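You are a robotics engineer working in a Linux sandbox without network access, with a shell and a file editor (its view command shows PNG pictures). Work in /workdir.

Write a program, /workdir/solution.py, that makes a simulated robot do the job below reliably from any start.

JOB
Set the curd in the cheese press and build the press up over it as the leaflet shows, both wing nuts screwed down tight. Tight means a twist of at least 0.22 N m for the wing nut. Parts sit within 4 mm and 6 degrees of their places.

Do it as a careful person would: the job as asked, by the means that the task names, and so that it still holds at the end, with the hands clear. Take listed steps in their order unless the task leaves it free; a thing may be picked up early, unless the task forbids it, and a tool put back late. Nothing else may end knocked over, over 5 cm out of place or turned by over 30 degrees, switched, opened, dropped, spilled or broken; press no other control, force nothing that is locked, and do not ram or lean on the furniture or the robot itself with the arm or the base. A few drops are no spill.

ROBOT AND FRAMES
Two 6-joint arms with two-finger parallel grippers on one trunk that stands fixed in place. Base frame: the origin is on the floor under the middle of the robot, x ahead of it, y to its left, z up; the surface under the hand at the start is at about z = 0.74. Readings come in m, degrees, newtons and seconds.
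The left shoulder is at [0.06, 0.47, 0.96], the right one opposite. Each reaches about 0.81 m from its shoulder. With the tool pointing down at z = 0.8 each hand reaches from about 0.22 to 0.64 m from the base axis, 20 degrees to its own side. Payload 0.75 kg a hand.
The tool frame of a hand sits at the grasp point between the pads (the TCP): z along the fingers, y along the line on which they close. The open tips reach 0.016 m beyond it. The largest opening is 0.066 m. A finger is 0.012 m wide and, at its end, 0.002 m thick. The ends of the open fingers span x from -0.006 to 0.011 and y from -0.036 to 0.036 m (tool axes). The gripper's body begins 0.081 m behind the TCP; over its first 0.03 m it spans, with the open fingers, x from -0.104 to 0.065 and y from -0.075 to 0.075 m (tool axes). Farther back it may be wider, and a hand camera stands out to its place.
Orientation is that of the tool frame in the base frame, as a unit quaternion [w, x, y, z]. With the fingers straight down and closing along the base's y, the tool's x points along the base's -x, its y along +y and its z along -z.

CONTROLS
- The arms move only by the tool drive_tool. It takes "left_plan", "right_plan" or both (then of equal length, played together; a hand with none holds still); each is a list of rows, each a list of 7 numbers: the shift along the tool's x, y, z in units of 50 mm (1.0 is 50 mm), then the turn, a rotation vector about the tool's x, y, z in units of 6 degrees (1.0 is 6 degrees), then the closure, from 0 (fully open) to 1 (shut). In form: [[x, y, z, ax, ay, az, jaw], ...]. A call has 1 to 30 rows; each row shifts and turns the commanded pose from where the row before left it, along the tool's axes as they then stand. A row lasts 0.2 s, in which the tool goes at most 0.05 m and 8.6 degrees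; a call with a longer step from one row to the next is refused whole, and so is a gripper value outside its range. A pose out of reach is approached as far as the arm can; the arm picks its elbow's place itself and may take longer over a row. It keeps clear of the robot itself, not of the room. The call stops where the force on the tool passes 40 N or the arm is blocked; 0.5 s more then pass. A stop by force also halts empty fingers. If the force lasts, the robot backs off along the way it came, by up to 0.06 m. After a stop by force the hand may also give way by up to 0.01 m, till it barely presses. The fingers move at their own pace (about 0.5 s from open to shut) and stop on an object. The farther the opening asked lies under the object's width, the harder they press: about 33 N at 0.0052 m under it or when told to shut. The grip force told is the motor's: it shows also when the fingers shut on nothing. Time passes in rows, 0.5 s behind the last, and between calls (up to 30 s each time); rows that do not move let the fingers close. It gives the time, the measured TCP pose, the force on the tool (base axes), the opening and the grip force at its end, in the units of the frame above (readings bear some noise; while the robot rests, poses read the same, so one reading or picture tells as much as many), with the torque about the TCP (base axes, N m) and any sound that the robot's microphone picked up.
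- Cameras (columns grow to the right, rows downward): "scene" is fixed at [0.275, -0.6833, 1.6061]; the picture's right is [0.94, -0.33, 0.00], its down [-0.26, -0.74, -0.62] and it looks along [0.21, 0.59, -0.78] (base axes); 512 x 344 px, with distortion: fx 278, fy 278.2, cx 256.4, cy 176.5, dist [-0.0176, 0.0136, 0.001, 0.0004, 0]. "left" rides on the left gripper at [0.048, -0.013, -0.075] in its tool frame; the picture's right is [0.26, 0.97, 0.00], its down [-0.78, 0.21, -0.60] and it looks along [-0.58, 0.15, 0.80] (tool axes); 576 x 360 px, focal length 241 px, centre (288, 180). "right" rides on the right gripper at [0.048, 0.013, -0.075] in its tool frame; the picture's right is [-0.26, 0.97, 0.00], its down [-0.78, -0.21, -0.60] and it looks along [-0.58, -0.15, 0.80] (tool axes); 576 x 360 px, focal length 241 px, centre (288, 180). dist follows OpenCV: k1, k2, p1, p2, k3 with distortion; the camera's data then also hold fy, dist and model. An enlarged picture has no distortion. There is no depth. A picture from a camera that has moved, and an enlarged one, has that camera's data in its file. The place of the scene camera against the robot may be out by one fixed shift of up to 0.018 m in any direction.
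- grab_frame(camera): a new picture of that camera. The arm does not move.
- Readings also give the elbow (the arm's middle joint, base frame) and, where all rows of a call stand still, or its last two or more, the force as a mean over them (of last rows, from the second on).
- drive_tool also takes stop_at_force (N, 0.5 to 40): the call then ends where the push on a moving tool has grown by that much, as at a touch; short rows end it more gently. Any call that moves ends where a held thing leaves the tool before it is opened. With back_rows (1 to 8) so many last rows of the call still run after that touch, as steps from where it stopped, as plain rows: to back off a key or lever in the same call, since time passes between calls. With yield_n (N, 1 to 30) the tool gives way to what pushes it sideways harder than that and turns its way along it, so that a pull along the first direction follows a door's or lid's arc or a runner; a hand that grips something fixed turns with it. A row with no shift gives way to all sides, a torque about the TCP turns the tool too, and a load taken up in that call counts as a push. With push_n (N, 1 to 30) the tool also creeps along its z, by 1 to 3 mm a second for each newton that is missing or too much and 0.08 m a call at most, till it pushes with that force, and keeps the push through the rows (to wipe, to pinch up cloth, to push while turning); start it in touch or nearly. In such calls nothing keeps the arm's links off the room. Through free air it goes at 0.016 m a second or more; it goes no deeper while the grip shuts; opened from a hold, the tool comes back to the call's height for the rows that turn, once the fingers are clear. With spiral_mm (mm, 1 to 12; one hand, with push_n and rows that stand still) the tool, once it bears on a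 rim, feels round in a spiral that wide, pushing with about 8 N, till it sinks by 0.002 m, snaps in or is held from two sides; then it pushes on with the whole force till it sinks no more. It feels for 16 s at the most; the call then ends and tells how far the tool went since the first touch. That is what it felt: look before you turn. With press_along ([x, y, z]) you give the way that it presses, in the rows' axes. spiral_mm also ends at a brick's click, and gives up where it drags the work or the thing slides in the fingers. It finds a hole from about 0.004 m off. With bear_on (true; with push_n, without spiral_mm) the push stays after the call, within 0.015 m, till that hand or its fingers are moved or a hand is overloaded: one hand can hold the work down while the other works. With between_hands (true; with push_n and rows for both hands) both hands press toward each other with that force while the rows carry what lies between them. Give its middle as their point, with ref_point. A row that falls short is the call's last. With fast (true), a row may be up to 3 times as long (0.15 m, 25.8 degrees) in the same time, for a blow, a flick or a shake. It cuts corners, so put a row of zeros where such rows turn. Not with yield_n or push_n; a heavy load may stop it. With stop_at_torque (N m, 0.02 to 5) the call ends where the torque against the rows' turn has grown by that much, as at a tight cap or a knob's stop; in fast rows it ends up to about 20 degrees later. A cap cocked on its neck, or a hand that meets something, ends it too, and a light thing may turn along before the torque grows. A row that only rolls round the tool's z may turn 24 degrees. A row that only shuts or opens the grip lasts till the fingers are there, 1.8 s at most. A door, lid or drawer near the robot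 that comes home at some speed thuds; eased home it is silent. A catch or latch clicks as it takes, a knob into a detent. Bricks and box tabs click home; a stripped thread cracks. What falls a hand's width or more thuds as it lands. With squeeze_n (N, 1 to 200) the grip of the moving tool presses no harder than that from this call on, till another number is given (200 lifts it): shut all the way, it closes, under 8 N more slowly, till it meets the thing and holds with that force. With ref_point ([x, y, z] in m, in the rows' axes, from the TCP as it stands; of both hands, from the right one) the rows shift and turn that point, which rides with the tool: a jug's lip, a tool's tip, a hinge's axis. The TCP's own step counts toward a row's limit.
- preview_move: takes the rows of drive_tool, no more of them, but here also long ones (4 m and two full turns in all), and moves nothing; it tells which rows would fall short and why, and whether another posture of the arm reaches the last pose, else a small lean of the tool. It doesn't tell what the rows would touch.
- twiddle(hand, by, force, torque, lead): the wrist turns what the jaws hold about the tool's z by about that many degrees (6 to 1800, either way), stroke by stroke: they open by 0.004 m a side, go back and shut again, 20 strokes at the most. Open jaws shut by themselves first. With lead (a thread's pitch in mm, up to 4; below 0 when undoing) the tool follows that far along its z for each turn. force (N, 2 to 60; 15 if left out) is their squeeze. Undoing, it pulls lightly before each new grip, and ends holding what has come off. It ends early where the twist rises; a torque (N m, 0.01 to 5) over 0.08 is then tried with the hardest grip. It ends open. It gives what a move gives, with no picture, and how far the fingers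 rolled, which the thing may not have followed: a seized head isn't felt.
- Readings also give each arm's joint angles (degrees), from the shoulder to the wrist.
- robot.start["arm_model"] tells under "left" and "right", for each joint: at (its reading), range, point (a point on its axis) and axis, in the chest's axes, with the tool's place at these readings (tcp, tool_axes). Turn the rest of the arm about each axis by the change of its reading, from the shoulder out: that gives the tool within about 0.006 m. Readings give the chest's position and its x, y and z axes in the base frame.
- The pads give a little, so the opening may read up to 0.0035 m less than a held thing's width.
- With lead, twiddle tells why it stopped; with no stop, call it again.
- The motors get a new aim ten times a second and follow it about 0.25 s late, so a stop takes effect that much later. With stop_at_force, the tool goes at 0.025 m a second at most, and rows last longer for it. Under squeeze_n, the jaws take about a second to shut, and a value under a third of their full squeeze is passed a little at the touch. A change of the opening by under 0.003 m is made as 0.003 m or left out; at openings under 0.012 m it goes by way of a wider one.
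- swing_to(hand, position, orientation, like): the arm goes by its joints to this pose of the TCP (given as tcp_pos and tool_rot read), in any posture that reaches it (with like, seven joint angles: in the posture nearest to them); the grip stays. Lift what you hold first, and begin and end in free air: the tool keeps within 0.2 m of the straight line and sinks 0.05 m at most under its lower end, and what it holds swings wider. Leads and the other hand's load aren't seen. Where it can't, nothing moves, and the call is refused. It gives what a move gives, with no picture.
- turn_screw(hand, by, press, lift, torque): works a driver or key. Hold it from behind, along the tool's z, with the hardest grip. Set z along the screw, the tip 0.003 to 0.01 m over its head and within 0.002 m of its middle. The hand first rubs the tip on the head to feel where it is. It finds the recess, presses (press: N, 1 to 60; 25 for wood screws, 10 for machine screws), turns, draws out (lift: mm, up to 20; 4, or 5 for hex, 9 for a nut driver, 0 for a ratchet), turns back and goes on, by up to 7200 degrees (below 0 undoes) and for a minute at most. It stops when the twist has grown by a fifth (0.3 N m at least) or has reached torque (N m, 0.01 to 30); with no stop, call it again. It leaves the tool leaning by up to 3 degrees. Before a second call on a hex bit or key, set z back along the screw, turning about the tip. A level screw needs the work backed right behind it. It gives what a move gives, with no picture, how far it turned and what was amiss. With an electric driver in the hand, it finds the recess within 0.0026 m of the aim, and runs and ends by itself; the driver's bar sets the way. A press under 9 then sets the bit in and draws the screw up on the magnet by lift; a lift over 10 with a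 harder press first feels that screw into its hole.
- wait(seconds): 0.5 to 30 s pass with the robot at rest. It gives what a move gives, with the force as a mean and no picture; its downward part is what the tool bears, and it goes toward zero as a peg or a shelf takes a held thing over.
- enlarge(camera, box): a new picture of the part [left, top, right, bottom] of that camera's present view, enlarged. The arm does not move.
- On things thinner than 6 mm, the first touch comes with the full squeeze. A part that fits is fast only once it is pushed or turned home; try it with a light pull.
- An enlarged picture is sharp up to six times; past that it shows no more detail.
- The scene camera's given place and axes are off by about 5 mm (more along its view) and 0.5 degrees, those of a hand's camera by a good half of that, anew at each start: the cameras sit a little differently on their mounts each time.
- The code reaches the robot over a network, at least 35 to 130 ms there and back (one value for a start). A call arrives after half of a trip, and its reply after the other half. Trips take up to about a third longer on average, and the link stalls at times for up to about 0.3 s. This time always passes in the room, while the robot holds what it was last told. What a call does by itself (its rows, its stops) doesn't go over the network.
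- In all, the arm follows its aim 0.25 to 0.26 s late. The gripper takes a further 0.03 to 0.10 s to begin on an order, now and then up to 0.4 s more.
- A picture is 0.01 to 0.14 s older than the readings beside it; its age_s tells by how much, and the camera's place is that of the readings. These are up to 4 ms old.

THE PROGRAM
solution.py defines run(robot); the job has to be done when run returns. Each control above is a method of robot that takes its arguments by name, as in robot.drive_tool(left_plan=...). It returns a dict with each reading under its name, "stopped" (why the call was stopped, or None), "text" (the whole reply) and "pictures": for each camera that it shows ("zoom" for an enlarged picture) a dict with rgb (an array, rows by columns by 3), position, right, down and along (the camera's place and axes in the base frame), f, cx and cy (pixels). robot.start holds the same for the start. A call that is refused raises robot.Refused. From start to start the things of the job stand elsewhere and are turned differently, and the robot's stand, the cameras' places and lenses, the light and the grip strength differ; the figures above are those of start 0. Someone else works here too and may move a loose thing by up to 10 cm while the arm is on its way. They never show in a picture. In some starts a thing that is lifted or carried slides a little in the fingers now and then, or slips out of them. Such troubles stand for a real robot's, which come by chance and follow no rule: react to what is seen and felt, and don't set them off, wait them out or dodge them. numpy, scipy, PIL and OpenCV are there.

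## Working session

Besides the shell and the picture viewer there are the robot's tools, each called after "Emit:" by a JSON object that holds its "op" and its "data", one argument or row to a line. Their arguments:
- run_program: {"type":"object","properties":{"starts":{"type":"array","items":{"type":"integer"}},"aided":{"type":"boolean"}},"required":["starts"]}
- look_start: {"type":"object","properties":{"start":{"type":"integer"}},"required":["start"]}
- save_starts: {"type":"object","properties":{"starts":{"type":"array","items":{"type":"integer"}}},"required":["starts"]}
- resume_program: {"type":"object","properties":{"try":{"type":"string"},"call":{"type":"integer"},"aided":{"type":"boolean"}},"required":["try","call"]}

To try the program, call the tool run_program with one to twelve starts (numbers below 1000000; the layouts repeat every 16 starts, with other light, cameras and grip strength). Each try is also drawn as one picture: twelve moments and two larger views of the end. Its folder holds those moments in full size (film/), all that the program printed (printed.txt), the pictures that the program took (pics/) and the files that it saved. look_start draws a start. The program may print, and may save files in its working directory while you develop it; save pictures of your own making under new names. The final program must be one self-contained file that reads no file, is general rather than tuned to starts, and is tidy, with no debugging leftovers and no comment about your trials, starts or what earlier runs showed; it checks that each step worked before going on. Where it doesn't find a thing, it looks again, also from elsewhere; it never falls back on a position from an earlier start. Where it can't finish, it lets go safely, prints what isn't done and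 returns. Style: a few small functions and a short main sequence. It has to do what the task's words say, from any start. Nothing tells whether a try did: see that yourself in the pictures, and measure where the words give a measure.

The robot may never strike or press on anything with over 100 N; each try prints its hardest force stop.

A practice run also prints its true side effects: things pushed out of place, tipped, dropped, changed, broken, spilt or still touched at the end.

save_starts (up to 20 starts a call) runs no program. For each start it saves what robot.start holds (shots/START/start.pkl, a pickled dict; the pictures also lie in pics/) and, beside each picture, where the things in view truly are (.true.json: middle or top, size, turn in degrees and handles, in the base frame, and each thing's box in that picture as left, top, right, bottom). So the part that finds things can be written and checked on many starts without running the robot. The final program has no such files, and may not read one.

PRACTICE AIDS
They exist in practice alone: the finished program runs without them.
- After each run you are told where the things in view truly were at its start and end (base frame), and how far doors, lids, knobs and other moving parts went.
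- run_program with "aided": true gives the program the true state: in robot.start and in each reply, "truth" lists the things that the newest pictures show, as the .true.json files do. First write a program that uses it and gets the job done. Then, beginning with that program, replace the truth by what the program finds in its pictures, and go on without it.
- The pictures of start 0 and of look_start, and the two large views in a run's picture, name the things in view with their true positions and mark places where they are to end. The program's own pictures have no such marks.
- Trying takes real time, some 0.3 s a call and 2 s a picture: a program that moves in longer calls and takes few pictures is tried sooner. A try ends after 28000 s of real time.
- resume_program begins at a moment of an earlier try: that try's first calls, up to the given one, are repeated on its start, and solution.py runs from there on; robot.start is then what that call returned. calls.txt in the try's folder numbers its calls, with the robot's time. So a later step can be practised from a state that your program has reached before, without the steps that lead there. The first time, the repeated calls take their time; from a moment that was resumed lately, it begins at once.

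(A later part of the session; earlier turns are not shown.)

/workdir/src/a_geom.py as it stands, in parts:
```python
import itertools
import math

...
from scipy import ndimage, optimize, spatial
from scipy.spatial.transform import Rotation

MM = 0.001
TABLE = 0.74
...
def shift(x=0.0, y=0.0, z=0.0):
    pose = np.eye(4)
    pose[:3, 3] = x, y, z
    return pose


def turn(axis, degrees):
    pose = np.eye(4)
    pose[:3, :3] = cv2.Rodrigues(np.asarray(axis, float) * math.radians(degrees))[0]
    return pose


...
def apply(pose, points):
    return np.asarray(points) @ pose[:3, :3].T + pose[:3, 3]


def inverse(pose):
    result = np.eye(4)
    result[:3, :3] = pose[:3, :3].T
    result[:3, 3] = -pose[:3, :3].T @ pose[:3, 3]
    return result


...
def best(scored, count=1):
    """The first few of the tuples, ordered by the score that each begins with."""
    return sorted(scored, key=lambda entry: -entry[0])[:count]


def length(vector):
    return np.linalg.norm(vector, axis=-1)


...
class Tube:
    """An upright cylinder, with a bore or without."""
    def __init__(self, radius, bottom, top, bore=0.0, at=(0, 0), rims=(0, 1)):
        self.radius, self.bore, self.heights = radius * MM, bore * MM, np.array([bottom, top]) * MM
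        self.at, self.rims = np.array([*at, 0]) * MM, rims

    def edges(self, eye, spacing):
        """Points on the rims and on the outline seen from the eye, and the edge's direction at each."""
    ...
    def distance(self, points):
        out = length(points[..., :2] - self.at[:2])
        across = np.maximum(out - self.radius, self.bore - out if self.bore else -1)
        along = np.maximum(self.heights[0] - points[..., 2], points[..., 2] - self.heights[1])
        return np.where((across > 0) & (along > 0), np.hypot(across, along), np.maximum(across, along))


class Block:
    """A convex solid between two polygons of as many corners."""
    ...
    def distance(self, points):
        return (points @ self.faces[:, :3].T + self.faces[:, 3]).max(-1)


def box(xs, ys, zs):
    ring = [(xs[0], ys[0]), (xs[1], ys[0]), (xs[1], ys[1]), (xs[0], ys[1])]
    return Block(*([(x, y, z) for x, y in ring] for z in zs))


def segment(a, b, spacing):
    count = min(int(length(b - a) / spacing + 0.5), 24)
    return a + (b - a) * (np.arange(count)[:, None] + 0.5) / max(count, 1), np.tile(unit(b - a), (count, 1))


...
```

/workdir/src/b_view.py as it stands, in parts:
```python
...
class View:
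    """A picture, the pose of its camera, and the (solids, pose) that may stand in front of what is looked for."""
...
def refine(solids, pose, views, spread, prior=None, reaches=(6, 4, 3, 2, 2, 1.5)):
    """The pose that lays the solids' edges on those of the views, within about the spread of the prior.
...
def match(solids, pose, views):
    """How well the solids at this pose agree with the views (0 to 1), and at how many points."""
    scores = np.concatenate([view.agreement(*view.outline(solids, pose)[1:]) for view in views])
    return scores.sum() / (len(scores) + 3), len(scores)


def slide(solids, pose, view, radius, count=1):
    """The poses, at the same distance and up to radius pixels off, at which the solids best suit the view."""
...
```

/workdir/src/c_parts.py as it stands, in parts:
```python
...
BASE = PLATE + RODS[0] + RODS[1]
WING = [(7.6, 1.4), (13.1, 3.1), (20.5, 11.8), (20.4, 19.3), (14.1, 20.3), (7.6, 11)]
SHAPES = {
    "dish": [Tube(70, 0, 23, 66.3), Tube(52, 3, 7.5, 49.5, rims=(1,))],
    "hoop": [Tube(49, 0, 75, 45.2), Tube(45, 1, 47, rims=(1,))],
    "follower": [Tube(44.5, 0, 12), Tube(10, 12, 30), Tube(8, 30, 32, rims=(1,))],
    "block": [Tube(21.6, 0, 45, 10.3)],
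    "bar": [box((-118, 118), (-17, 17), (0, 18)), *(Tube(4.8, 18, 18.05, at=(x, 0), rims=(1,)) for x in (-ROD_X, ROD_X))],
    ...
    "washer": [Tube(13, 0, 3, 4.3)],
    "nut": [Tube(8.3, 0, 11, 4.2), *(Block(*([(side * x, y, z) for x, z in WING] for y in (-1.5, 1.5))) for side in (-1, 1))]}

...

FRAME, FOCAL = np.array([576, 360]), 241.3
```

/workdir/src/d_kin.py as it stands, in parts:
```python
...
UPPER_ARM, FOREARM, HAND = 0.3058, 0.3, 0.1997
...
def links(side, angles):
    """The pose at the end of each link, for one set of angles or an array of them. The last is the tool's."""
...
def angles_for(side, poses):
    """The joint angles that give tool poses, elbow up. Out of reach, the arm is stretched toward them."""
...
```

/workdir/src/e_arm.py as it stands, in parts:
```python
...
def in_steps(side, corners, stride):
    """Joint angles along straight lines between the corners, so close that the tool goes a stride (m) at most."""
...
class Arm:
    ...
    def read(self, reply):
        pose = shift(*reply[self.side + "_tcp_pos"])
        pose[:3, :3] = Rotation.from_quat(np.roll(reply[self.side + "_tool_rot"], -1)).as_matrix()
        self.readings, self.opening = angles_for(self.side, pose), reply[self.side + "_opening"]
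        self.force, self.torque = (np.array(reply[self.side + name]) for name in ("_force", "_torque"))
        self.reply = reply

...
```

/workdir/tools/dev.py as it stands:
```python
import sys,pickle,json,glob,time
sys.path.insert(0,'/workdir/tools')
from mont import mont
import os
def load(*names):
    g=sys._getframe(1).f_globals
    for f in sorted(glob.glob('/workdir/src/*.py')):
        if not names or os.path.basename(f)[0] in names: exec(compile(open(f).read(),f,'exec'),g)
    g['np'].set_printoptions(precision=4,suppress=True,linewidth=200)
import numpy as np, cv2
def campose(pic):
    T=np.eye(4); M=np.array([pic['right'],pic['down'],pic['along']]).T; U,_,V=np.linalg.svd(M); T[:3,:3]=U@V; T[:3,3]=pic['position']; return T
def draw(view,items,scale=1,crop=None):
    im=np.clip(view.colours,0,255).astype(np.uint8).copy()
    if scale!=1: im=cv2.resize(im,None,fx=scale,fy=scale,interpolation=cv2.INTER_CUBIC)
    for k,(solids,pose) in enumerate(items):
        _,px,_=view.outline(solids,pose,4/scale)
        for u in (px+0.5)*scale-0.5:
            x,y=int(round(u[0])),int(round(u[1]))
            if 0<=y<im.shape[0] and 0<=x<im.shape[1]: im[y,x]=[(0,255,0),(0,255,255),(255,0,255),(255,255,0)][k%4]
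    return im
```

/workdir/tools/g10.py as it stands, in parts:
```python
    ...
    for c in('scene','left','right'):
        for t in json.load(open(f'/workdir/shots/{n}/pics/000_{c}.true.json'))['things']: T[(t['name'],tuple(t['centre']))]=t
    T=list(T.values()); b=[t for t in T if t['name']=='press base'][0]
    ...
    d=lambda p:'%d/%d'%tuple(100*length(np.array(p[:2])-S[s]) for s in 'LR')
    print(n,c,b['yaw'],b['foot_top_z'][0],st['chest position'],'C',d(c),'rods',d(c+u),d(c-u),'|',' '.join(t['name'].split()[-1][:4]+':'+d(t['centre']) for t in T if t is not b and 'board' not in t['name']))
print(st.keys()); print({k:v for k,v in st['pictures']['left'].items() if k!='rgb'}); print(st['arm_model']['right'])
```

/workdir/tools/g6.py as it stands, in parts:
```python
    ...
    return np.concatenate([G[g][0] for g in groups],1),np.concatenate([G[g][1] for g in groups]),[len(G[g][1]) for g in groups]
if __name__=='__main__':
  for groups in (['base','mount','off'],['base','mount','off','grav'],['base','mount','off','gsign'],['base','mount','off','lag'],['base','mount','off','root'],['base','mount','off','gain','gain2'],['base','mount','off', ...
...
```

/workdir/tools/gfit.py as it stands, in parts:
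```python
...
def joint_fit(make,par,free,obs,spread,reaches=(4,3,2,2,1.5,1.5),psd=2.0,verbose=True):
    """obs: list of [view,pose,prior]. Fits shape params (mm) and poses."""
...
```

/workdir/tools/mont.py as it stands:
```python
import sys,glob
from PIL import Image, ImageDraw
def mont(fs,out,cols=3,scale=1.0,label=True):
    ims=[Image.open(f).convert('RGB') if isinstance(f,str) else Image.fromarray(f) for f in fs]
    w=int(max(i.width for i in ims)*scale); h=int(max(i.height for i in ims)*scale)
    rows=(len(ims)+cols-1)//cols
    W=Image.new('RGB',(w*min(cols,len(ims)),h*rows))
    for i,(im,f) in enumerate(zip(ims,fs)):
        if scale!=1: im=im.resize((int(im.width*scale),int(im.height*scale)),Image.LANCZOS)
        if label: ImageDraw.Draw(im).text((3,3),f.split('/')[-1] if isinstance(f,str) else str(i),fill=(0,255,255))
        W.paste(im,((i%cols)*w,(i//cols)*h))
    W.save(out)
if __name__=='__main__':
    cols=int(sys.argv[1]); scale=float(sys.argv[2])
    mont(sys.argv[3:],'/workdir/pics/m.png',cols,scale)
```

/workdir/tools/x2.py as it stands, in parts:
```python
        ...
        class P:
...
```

View /workdir/pics/m.png

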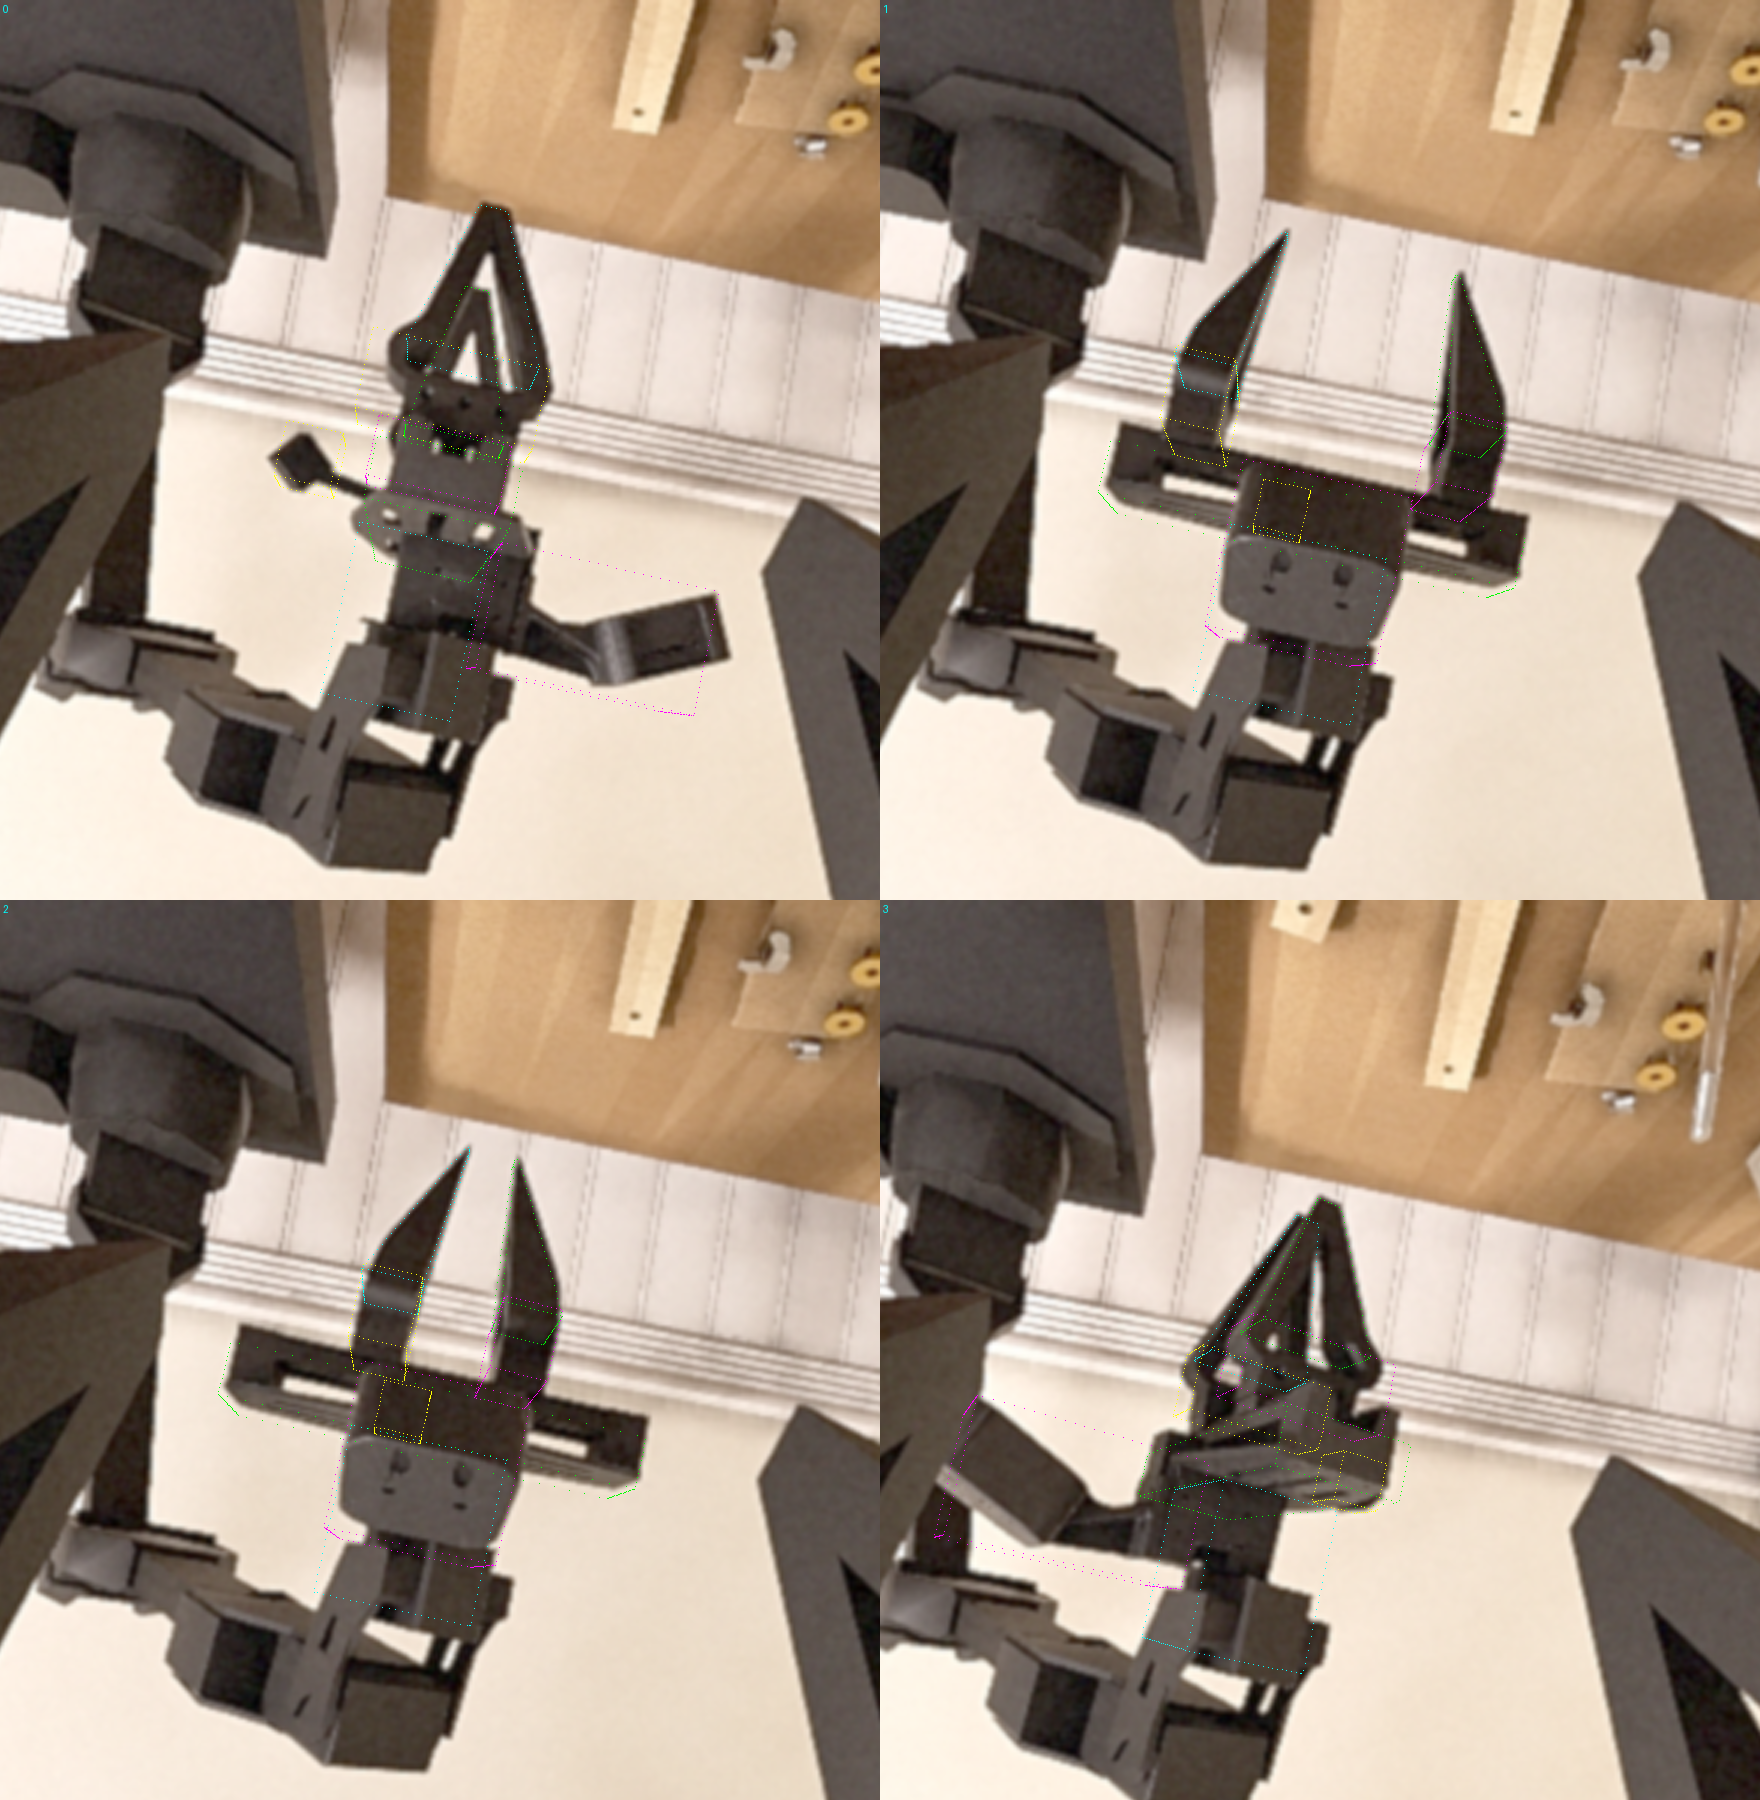

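```bash
cd /workdir
cat > tools/lay.py <<'E'
from dev import *
load('a')
def truth(n):
    T={}
    for c in('scene','left','right'):
        for t in json.load(open(f'/workdir/shots/{n}/pics/000_{c}.true.json'))['things']: T[(t['name'],tuple(t['centre']))]=t
    return list(T.values())
if __name__=='__main__':
  ims=[]
  for n in range(16):
    im=np.full((300,480,3),255,np.uint8); P=lambda p:(int(240-p[1]*400),int(360-p[0]*400))
    for y in(.47,-.47): cv2.circle(im,P((.06,y)),int(.55*400),(180,220,180),1)
    for t in truth(n):
        T=shift(*t['centre'])@turn(Z,t['yaw']); a,b=np.array(t['size'][:2])/2; k=t['name'].split()[-1]
        col={'base':(150,0,0),'nut':(0,0,255),'spring':(255,0,255),'washer':(200,150,0),'board':(120,120,120),'leaflet':(0,160,0)}.get(k,(0,0,0))
        if k in('dish','hoop','follower','block','spring','washer'): cv2.circle(im,P(t['centre']),int(a*400),col,1)
        else: cv2.polylines(im,[np.array([P(apply(T,[x*a,y*b,0])) for x,y in((-1,-1),(1,-1),(1,1),(-1,1))])],True,col,1)
        if k=='base':
            for x in(-.096,.096): cv2.circle(im,P(apply(T,[x,0,0])),2,col,-1)
        if t['tilt'] not in(0,90) or (k=='nut' and t['centre'][2]>.75): print(n,t['name'],t['centre'],t['tilt'],t['foot_top_z'])
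    cv2.line(im,P((.2,.6)),P((.2,-.6)),(0,0,0)); cv2.putText(im,str(n),(5,30),0,.8,(0,0,0),2); ims.append(im)
  mont(ims,'/workdir/pics/m.png',4,label=False)
E
python3 tools/lay.py
```

```text
1 wing nut [0.381, -0.299, 0.756] 90 [0.748, 0.765]
2 wing nut [0.366, -0.396, 0.747] 123 [0.735, 0.76]
5 wing nut [0.512, -0.189, 0.756] 90 [0.748, 0.765]
8 wing nut [0.482, -0.274, 0.756] 90 [0.748, 0.765]
9 wing nut [0.383, -0.396, 0.756] 90 [0.748, 0.765]
13 coil spring [0.445, -0.331, 0.757] 62 [0.737, 0.776]
15 wing nut [0.476, -0.315, 0.756] 90 [0.748, 0.765]
```

View /workdir/pics/m.png

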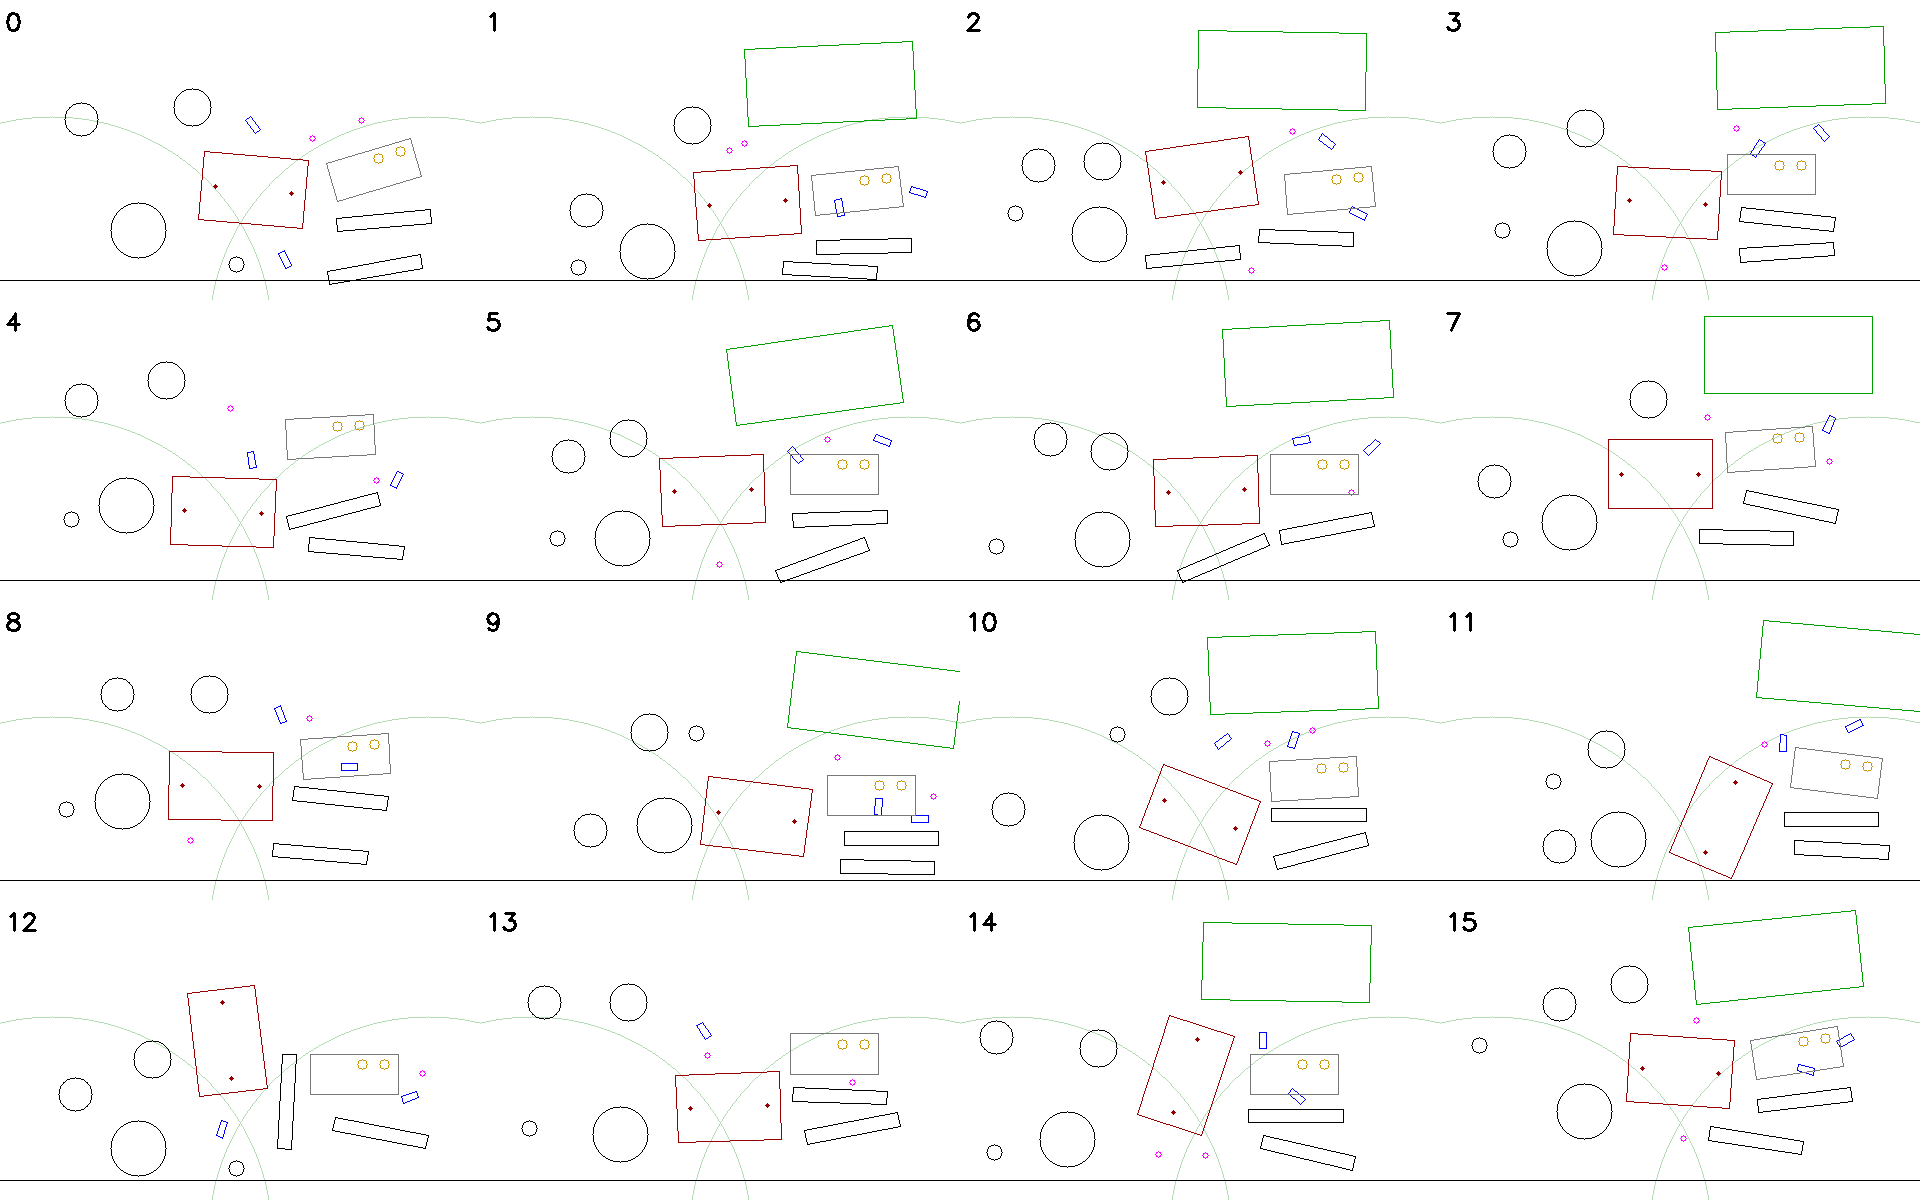

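```bash
cd /workdir; python3 - <<'E'
p='/workdir/src/c_parts.py'; s=open(p).read()
s=s.replace("Block(*([(side * x, y, z) for x, z in WING] for y in (-1.5, 1.5)))","Block(*([(x, side * y, z) for y, z in WING] for x in (-1.5, 1.5)))")
s=s.replace('''

FRAME, FOCAL''','''

def hand_balls(side, opening):
    """Balls that fill the hand: their middles in the tool frame and their radii. Those of the body are generous."""
    balls = [(50, -13 if side == "left" else 13, -79, 22), (-45, 0, -125, 25), (-80, 0, -117, 35), (-6, 0, -125, 40),
             (0, 0, -165, 40), *((x, y, -90, 20) for x in (-11, 11) for y in range(-63, 64, 21))]
    for sign in (-1, 1):
        balls += [(x, sign * (opening / MM / 2 + 16), z, 17) for x in (-12, 17) for z in (-54, -72)]
        for back in (0.8, 6, 12, 20, 30, 42, 55):
            radius = 0.75 + 0.17 * back
            edges = -1.3 - 0.33 * back + 0.7 * radius, 8.7 + 0.2 * back - 0.7 * radius
            balls += [(x, sign * (opening / MM / 2 + 0.1 * back + radius), 16 - back, radius) for x in edges]
    return np.array(balls) * MM


FRAME, FOCAL''')
open(p,'w').write(s)
E
cat > src/g_plan.py <<'E'


# ---------------------------------------------------------------- the scene, and ways through it

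FURNITURE = [([box((-400, 175), (-700, 700), (0, 835)), *(Tube(85, 835, 1000, at=(60, y)) for y in (-470, 470))], np.eye(4))]


class Thing:
    """A part, or something that is only in the way."""

    def __init__(self, kind, pose):
        self.kind, self.pose, self.solids, self.fitted = kind, pose, SHAPES[kind], False


def arm_balls(arm, angles, opening, load=None):
    """Middles and radii of balls that fill the forearm, the hand and its load (kind, pose in the tool frame)."""
    balls = hand_balls(arm.side, opening)
    if load:
        points = apply(load[1], outer_points(load[0]))
        balls = np.r_[balls, np.c_[points, np.zeros(len(points))]]
    poses = links(arm.side, angles)
    forearm = poses[2][:, None, :3, 3] - np.linspace(0, FOREARM, 7)[:, None] * poses[2][:, None, :3, 2]
    hand = balls[:, :3] @ np.swapaxes(poses[5][:, :3, :3], 1, 2) + poses[5][:, None, :3, 3]
    return np.concatenate([hand, forearm], 1), np.r_[balls[:, 3], [45 * MM] * 7]


@functools.cache
def outer_points(kind):
    """Points on a part's edges, about a centimetre apart."""
    points = np.concatenate([points for solid in SHAPES[kind] for points, _ in solid.edges(X, 5 * MM)])
    return points[np.unique((points / (10 * MM)).round(), axis=0, return_index=True)[1]]


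def gaps(middles, radii, things):
    """For each set of balls, the least distance to the things and to the robot's stand (0.05 m at most)."""
    gap = np.full(middles.shape[:-1], 0.05)
    for solids, pose in FURNITURE + [(thing.solids, thing.pose) for thing in things]:
        local = apply(inverse(pose), middles)
        low, high = bounds(solids)
        near = ((local > low - 0.09) & (local < high + 0.09)).all(-1)
        for solid in solids:
            gap[near] = np.minimum(gap[near], solid.distance(local[near]) - np.broadcast_to(radii, gap.shape)[near])
    return gap.min(-1)


def strain(angles):
    """How awkward postures are: 0 for easy ones, infinite for those that will not do."""
    _, shoulder, elbow, roll, pitch, spin = np.moveaxis(angles, -1, 0)
    room = np.stack([shoulder + 60, 76 - shoulder, elbow - 14, 155 - elbow, 110 - abs(roll), pitch - 18, 122 - pitch,
                     168 - abs(spin)], -1)
    return np.where(room.min(-1) > 0, (np.maximum(1 - room / 15, 0) ** 2).sum(-1) + (abs(roll) + abs(spin) / 3) / 300, np.inf)


def route(arm, goal, things):
    """Corners (joint angles) of a clear way to the goal, or None."""
    load = arm.load and (arm.load[0].kind, arm.load[1])
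    things = [thing for thing in things if not (arm.load and thing is arm.load[0])]

    def room(angles):
        middles, radii = arm_balls(arm, angles, arm.opening, load)
        return np.minimum(gaps(middles, radii, things), (middles[..., 2] - radii).min(-1) - TABLE)

    def clear(start, end):
        path = in_steps(arm.side, [start, end], 0.012)
        away = length(links(arm.side, path)[-1][:, None, :3, 3] - ends[:, :3, 3])
        return (room(path) > np.minimum((room_at_ends - 3 * MM + 0.15 * away).min(1), 0.025)).all()

    ends = links(arm.side, np.array([arm.angles, goal]))[-1]
    room_at_ends, chance = room(np.array([arm.angles, goal])), np.random.default_rng(0)
    shifts = [*np.outer(np.arange(0.04, 0.33, 0.04), Z), *chance.uniform((-0.15, -0.15, 0), (0.1, 0.15, 0.35), (40, 3))]
    stops = angles_for(arm.side, np.array([shift(*by) @ end for end in ends for by in shifts]))
    stops[:, 2] = np.maximum(stops[:, 2], 16)
    stops = np.r_[[arm.angles, goal], stops[np.isfinite(strain(stops)) & (room(stops) > 0.025)]]
    costs, checked = length((stops[:, None] - stops) * [1, 1, 0.7, 0.3, 0.3, 0.1]) + 5, set()
    while True:
        before, way = csgraph.dijkstra(costs, indices=0, return_predecessors=True)[1], [1]
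        while way[0] > 0:
            way.insert(0, before[way[0]])
        if way[0] < 0:
            return None
        blocked = next((leg for leg in zip(way, way[1:]) if leg not in checked and not clear(*stops[list(leg)])), None)
        if blocked is None:
            return stops[way[1:]]
        checked.update(itertools.takewhile(lambda leg: leg != blocked, zip(way, way[1:])))
        costs[blocked] = np.inf


# ---------------------------------------------------------------- grips

def grip_at(point, depth, lean):
    """The tool's pose in a part's frame: shut along the part's y on a point (mm) that lies depth behind the tips."""
    return shift(*np.array(point) * MM) @ turn(Y, 180 + lean) @ shift(-3.7 * MM, 0, (depth - 16) * MM)


def leaning(points, depth, most):
    return [(grip_at(point, depth, lean), (lean / 45) ** 2 + abs(point[0]) / 100)
            for point in points for lean in range(-most, most + 1, 10)]


# For each kind: its grips with their drawbacks, its width between the fingers and the opening to come with (mm).
GRIPS = {"dish": (leaning([(0, 68.2, 16)], 8, 50), 3.7, 20),
         "hoop": (leaning([(0, 47, 65)], 9, 50), 4, 22),
         "follower": (leaning([(0, 0, 22)], 6, 40), 20, 36),
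         "block": (leaning([(0, 0, 35)], 9, 60), 43, 60),
         "bar": (leaning([(x, 0, 10.5)  for x in (-40, -20, 0, 20, 40)], 6, 50), 34, 50),
         "spring": (leaning([(0, 0, 28)], 7, 70), 18, 32),
         "washer": (leaning([(0, 0, 1.5)], 4, 50), 26, 38),
         "nut": (leaning([(0, 0, 15.5)], 4.5, 90), 41, 54)}


def look_alikes(kind, pose):
    """The poses in which a part fills the same space."""
    spins = [turn(Z, angle) for angle in range(0, 360, 180 if kind in ("bar", "nut") else 15)]
    flips = [np.eye(4)] + [shift(0, 0, 40 * MM) @ turn(X, 180)] * (kind == "spring")
    return np.array([pose @ flip @ spin for flip in flips for spin in spins])


def holding_costs(arm, kind, pose, rises, things, grips):
    """For each grip: how awkward it is to hold a part with it at the pose and the rises above, and the tool's pose."""
    tools = look_alikes(kind, pose) @ np.array([grip for grip, _ in grips])[:, None]
    angles = angles_for(arm.side, np.array([shift(0, 0, rise) @ tools for rise in rises]))
    costs = strain(angles).max(0) + np.where((np.ptp(angles, axis=0).max(-1) < 70) & (abs(tools[..., 2, 1]) < 0.4), 0, np.inf)
    fit = np.isfinite(costs)
    if fit.any():
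        middles, radii = arm_balls(arm, angles[:, fit].reshape(-1, 6), GRIPS[kind][2] * MM)
        gap = gaps(middles, radii, things).reshape(len(rises), -1).min(0)
        above = (middles[..., 2] - radii).min(-1)[:fit.sum()] - TABLE
        costs[fit] += np.where((gap > 0.5 * MM) & (above > 0), 2 * np.exp(-abs(gap) / (5 * MM)), np.inf) + 5 * tools[fit][:, 2, 1] ** 2
    return costs.min(1), tools[np.arange(len(grips)), costs.argmin(1)]
E
python3 - <<'E'
p='/workdir/src/a_geom.py'; s=open(p).read()
s=s.replace("import itertools\n","import functools\nimport itertools\n").replace("from scipy.spatial.transform","from scipy.sparse import csgraph\nfrom scipy.spatial.transform")
s=s.replace('''        self.at, self.rims = np.array([*at, 0]) * MM, rims
''','''        self.at, self.rims = np.array([*at, 0]) * MM, rims
        self.corners = self.at + np.c_[[[-self.radius] * 2, [self.radius] * 2], self.heights]
''')
s=s.replace('''def segment(a, b, spacing):''','''def bounds(solids):
    corners = np.concatenate([solid.corners for solid in solids])
    return corners.min(0), corners.max(0)


def segment(a, b, spacing):''')
open(p,'w').write(s)
p='/workdir/src/c_parts.py'; s=open(p).read()
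s=s.replace('''SHAPES = {
''','''SHAPES = {
    "base": BASE,
    "board": [box((-110, 110), (-50, 50), (0, 8)), *(Tube(3, 8, 22, at=(x, 25), rims=(1,)) for x in (-85, -35))],
''')
open(p,'w').write(s)
E
cat > tools/t5.py <<'E'
from dev import *
from lay import truth
load('a','b','c')
for n in range(16):
    T=truth(n); b=[t for t in T if 'board' in t['name']][0]; B=shift(*b['centre'])@turn(Z,b['yaw'])
    print(n,b['yaw'],[apply(inverse(B),t['centre'])[:2].round(3) for t in T if 'washer' in t['name']],[(t['centre'],t['yaw'],t['size']) for t in T if 'leaf' in t['name']],[(t['name'],t['centre']) for t in T if 'jar' in t['name']])
L=pickle.load(open('/workdir/runs/008_start3/log.pkl','rb'))
from gfit import joint_fit
def board(x1=-85,x2=-30,y=25,r=3,h=22,H=8,s=8,y2=25): return [box((-110,110),(-50,50),(0,H)),*(Tube(r,H,h,at=(x,y),rims=(1,)) for x in (x1,x2)),*(Tube(13,16,19,4.3,at=(x,y2)) for x in (20,75))]
import inspect
p={k:v.default for k,v in inspect.signature(board).parameters.items()}; obs=[]
for i in (33,35):
    e=L[i]; t=e['thing']; v=View(e['pic'],campose(e['pic'])); S=board(); r=[]
    for a in (-4,0,4):
      for dz in (-.012,0,.012):
        for s,T in slide(S,shift(*t['centre'][:2],.74+dz)@turn(Z,t['yaw']+a),v,60,2):
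            T,_=refine(S,T,[v],[.01]*3+[4]*3); r.append((match(S,T,[v])[0],T))
    s,T=best(r)[0]; print(s); obs.append([v,T,T])
p=joint_fit(board,p,['x1','x2','y','r','y2'],obs,np.array([.01]*3+[3]*3),reaches=(12,10,8,6,5,4,3,3,2,2),psd=6)
mont([draw(v,[(board(**p),T)],1.5) for v,T,_ in obs]+[L[19]['pic']['rgb'],L[23]['pic']['rgb']],'/workdir/pics/m.png',2)
E
python3 tools/t5.py
```

```text
0 -73.0 [array([0.02 , 0.025]), array([0.076, 0.025])] [] []
1 -84.0 [array([0.02 , 0.025]), array([0.075, 0.024])] [([0.69, -0.277, 0.873], -87.0, [0.42, 0.193, 0.265])] []
2 -85.0 [array([0.02 , 0.025]), array([0.076, 0.026])] [([0.723, -0.205, 0.873], -91.0, [0.42, 0.193, 0.265])] []
3 -90.0 [array([0.021, 0.024]), array([0.076, 0.024])] [([0.73, -0.301, 0.873], -88.0, [0.42, 0.193, 0.265])] []
4 -87.0 [array([0.019, 0.025]), array([0.074, 0.025])] [] []
5 -90.0 [array([0.02 , 0.025]), array([0.075, 0.025])] [([0.711, -0.237, 0.873], -82.0, [0.42, 0.193, 0.265])] []
6 -90.0 [array([0.02 , 0.025]), array([0.075, 0.025])] [([0.741, -0.27, 0.873], -87.0, [0.42, 0.193, 0.265])] []
7 -86.0 [array([0.02 , 0.025]), array([0.075, 0.025])] [([0.762, -0.272, 0.873], -90.0, [0.42, 0.193, 0.265])] []
8 -86.0 [array([0.02 , 0.025]), array([0.075, 0.025])] [] []
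9 -90.0 [array([0.02 , 0.025]), array([0.075, 0.025])] [([0.651, -0.388, 0.873], -97.0, [0.42, 0.193, 0.265])] []
10 -87.0 [array([0.02 , 0.025]), array([0.075, 0.025])] [([0.718, -0.232, 0.873], -88.0, [0.42, 0.193, 0.265])] []
11 -97.0 [array([0.02 , 0.025]), array([0.075, 0.025])] [([0.735, -0.409, 0.873], -95.0, [0.42, 0.193, 0.265])] []
12 -90.0 [array([0.02 , 0.025]), array([0.075, 0.025])] [] []
13 -90.0 [array([0.02 , 0.025]), array([0.075, 0.025])] [] []
14 -90.0 [array([0.02 , 0.025]), array([0.075, 0.025])] [([0.743, -0.216, 0.873], -91.0, [0.42, 0.193, 0.265])] []
15 -81.0 [array([0.02 , 0.025]), array([0.076, 0.025])] [([0.757, -0.24, 0.873], -84.0, [0.42, 0.193, 0.265])] []
0.799872296378313
0.7427269264944086
{'x1': '-83.65+-0.54', 'x2': '-27.34+-0.32', 'y': '26.89+-0.38', 'r': '3.64+-0.20', 'y2': '25.42+-0.23'}
```

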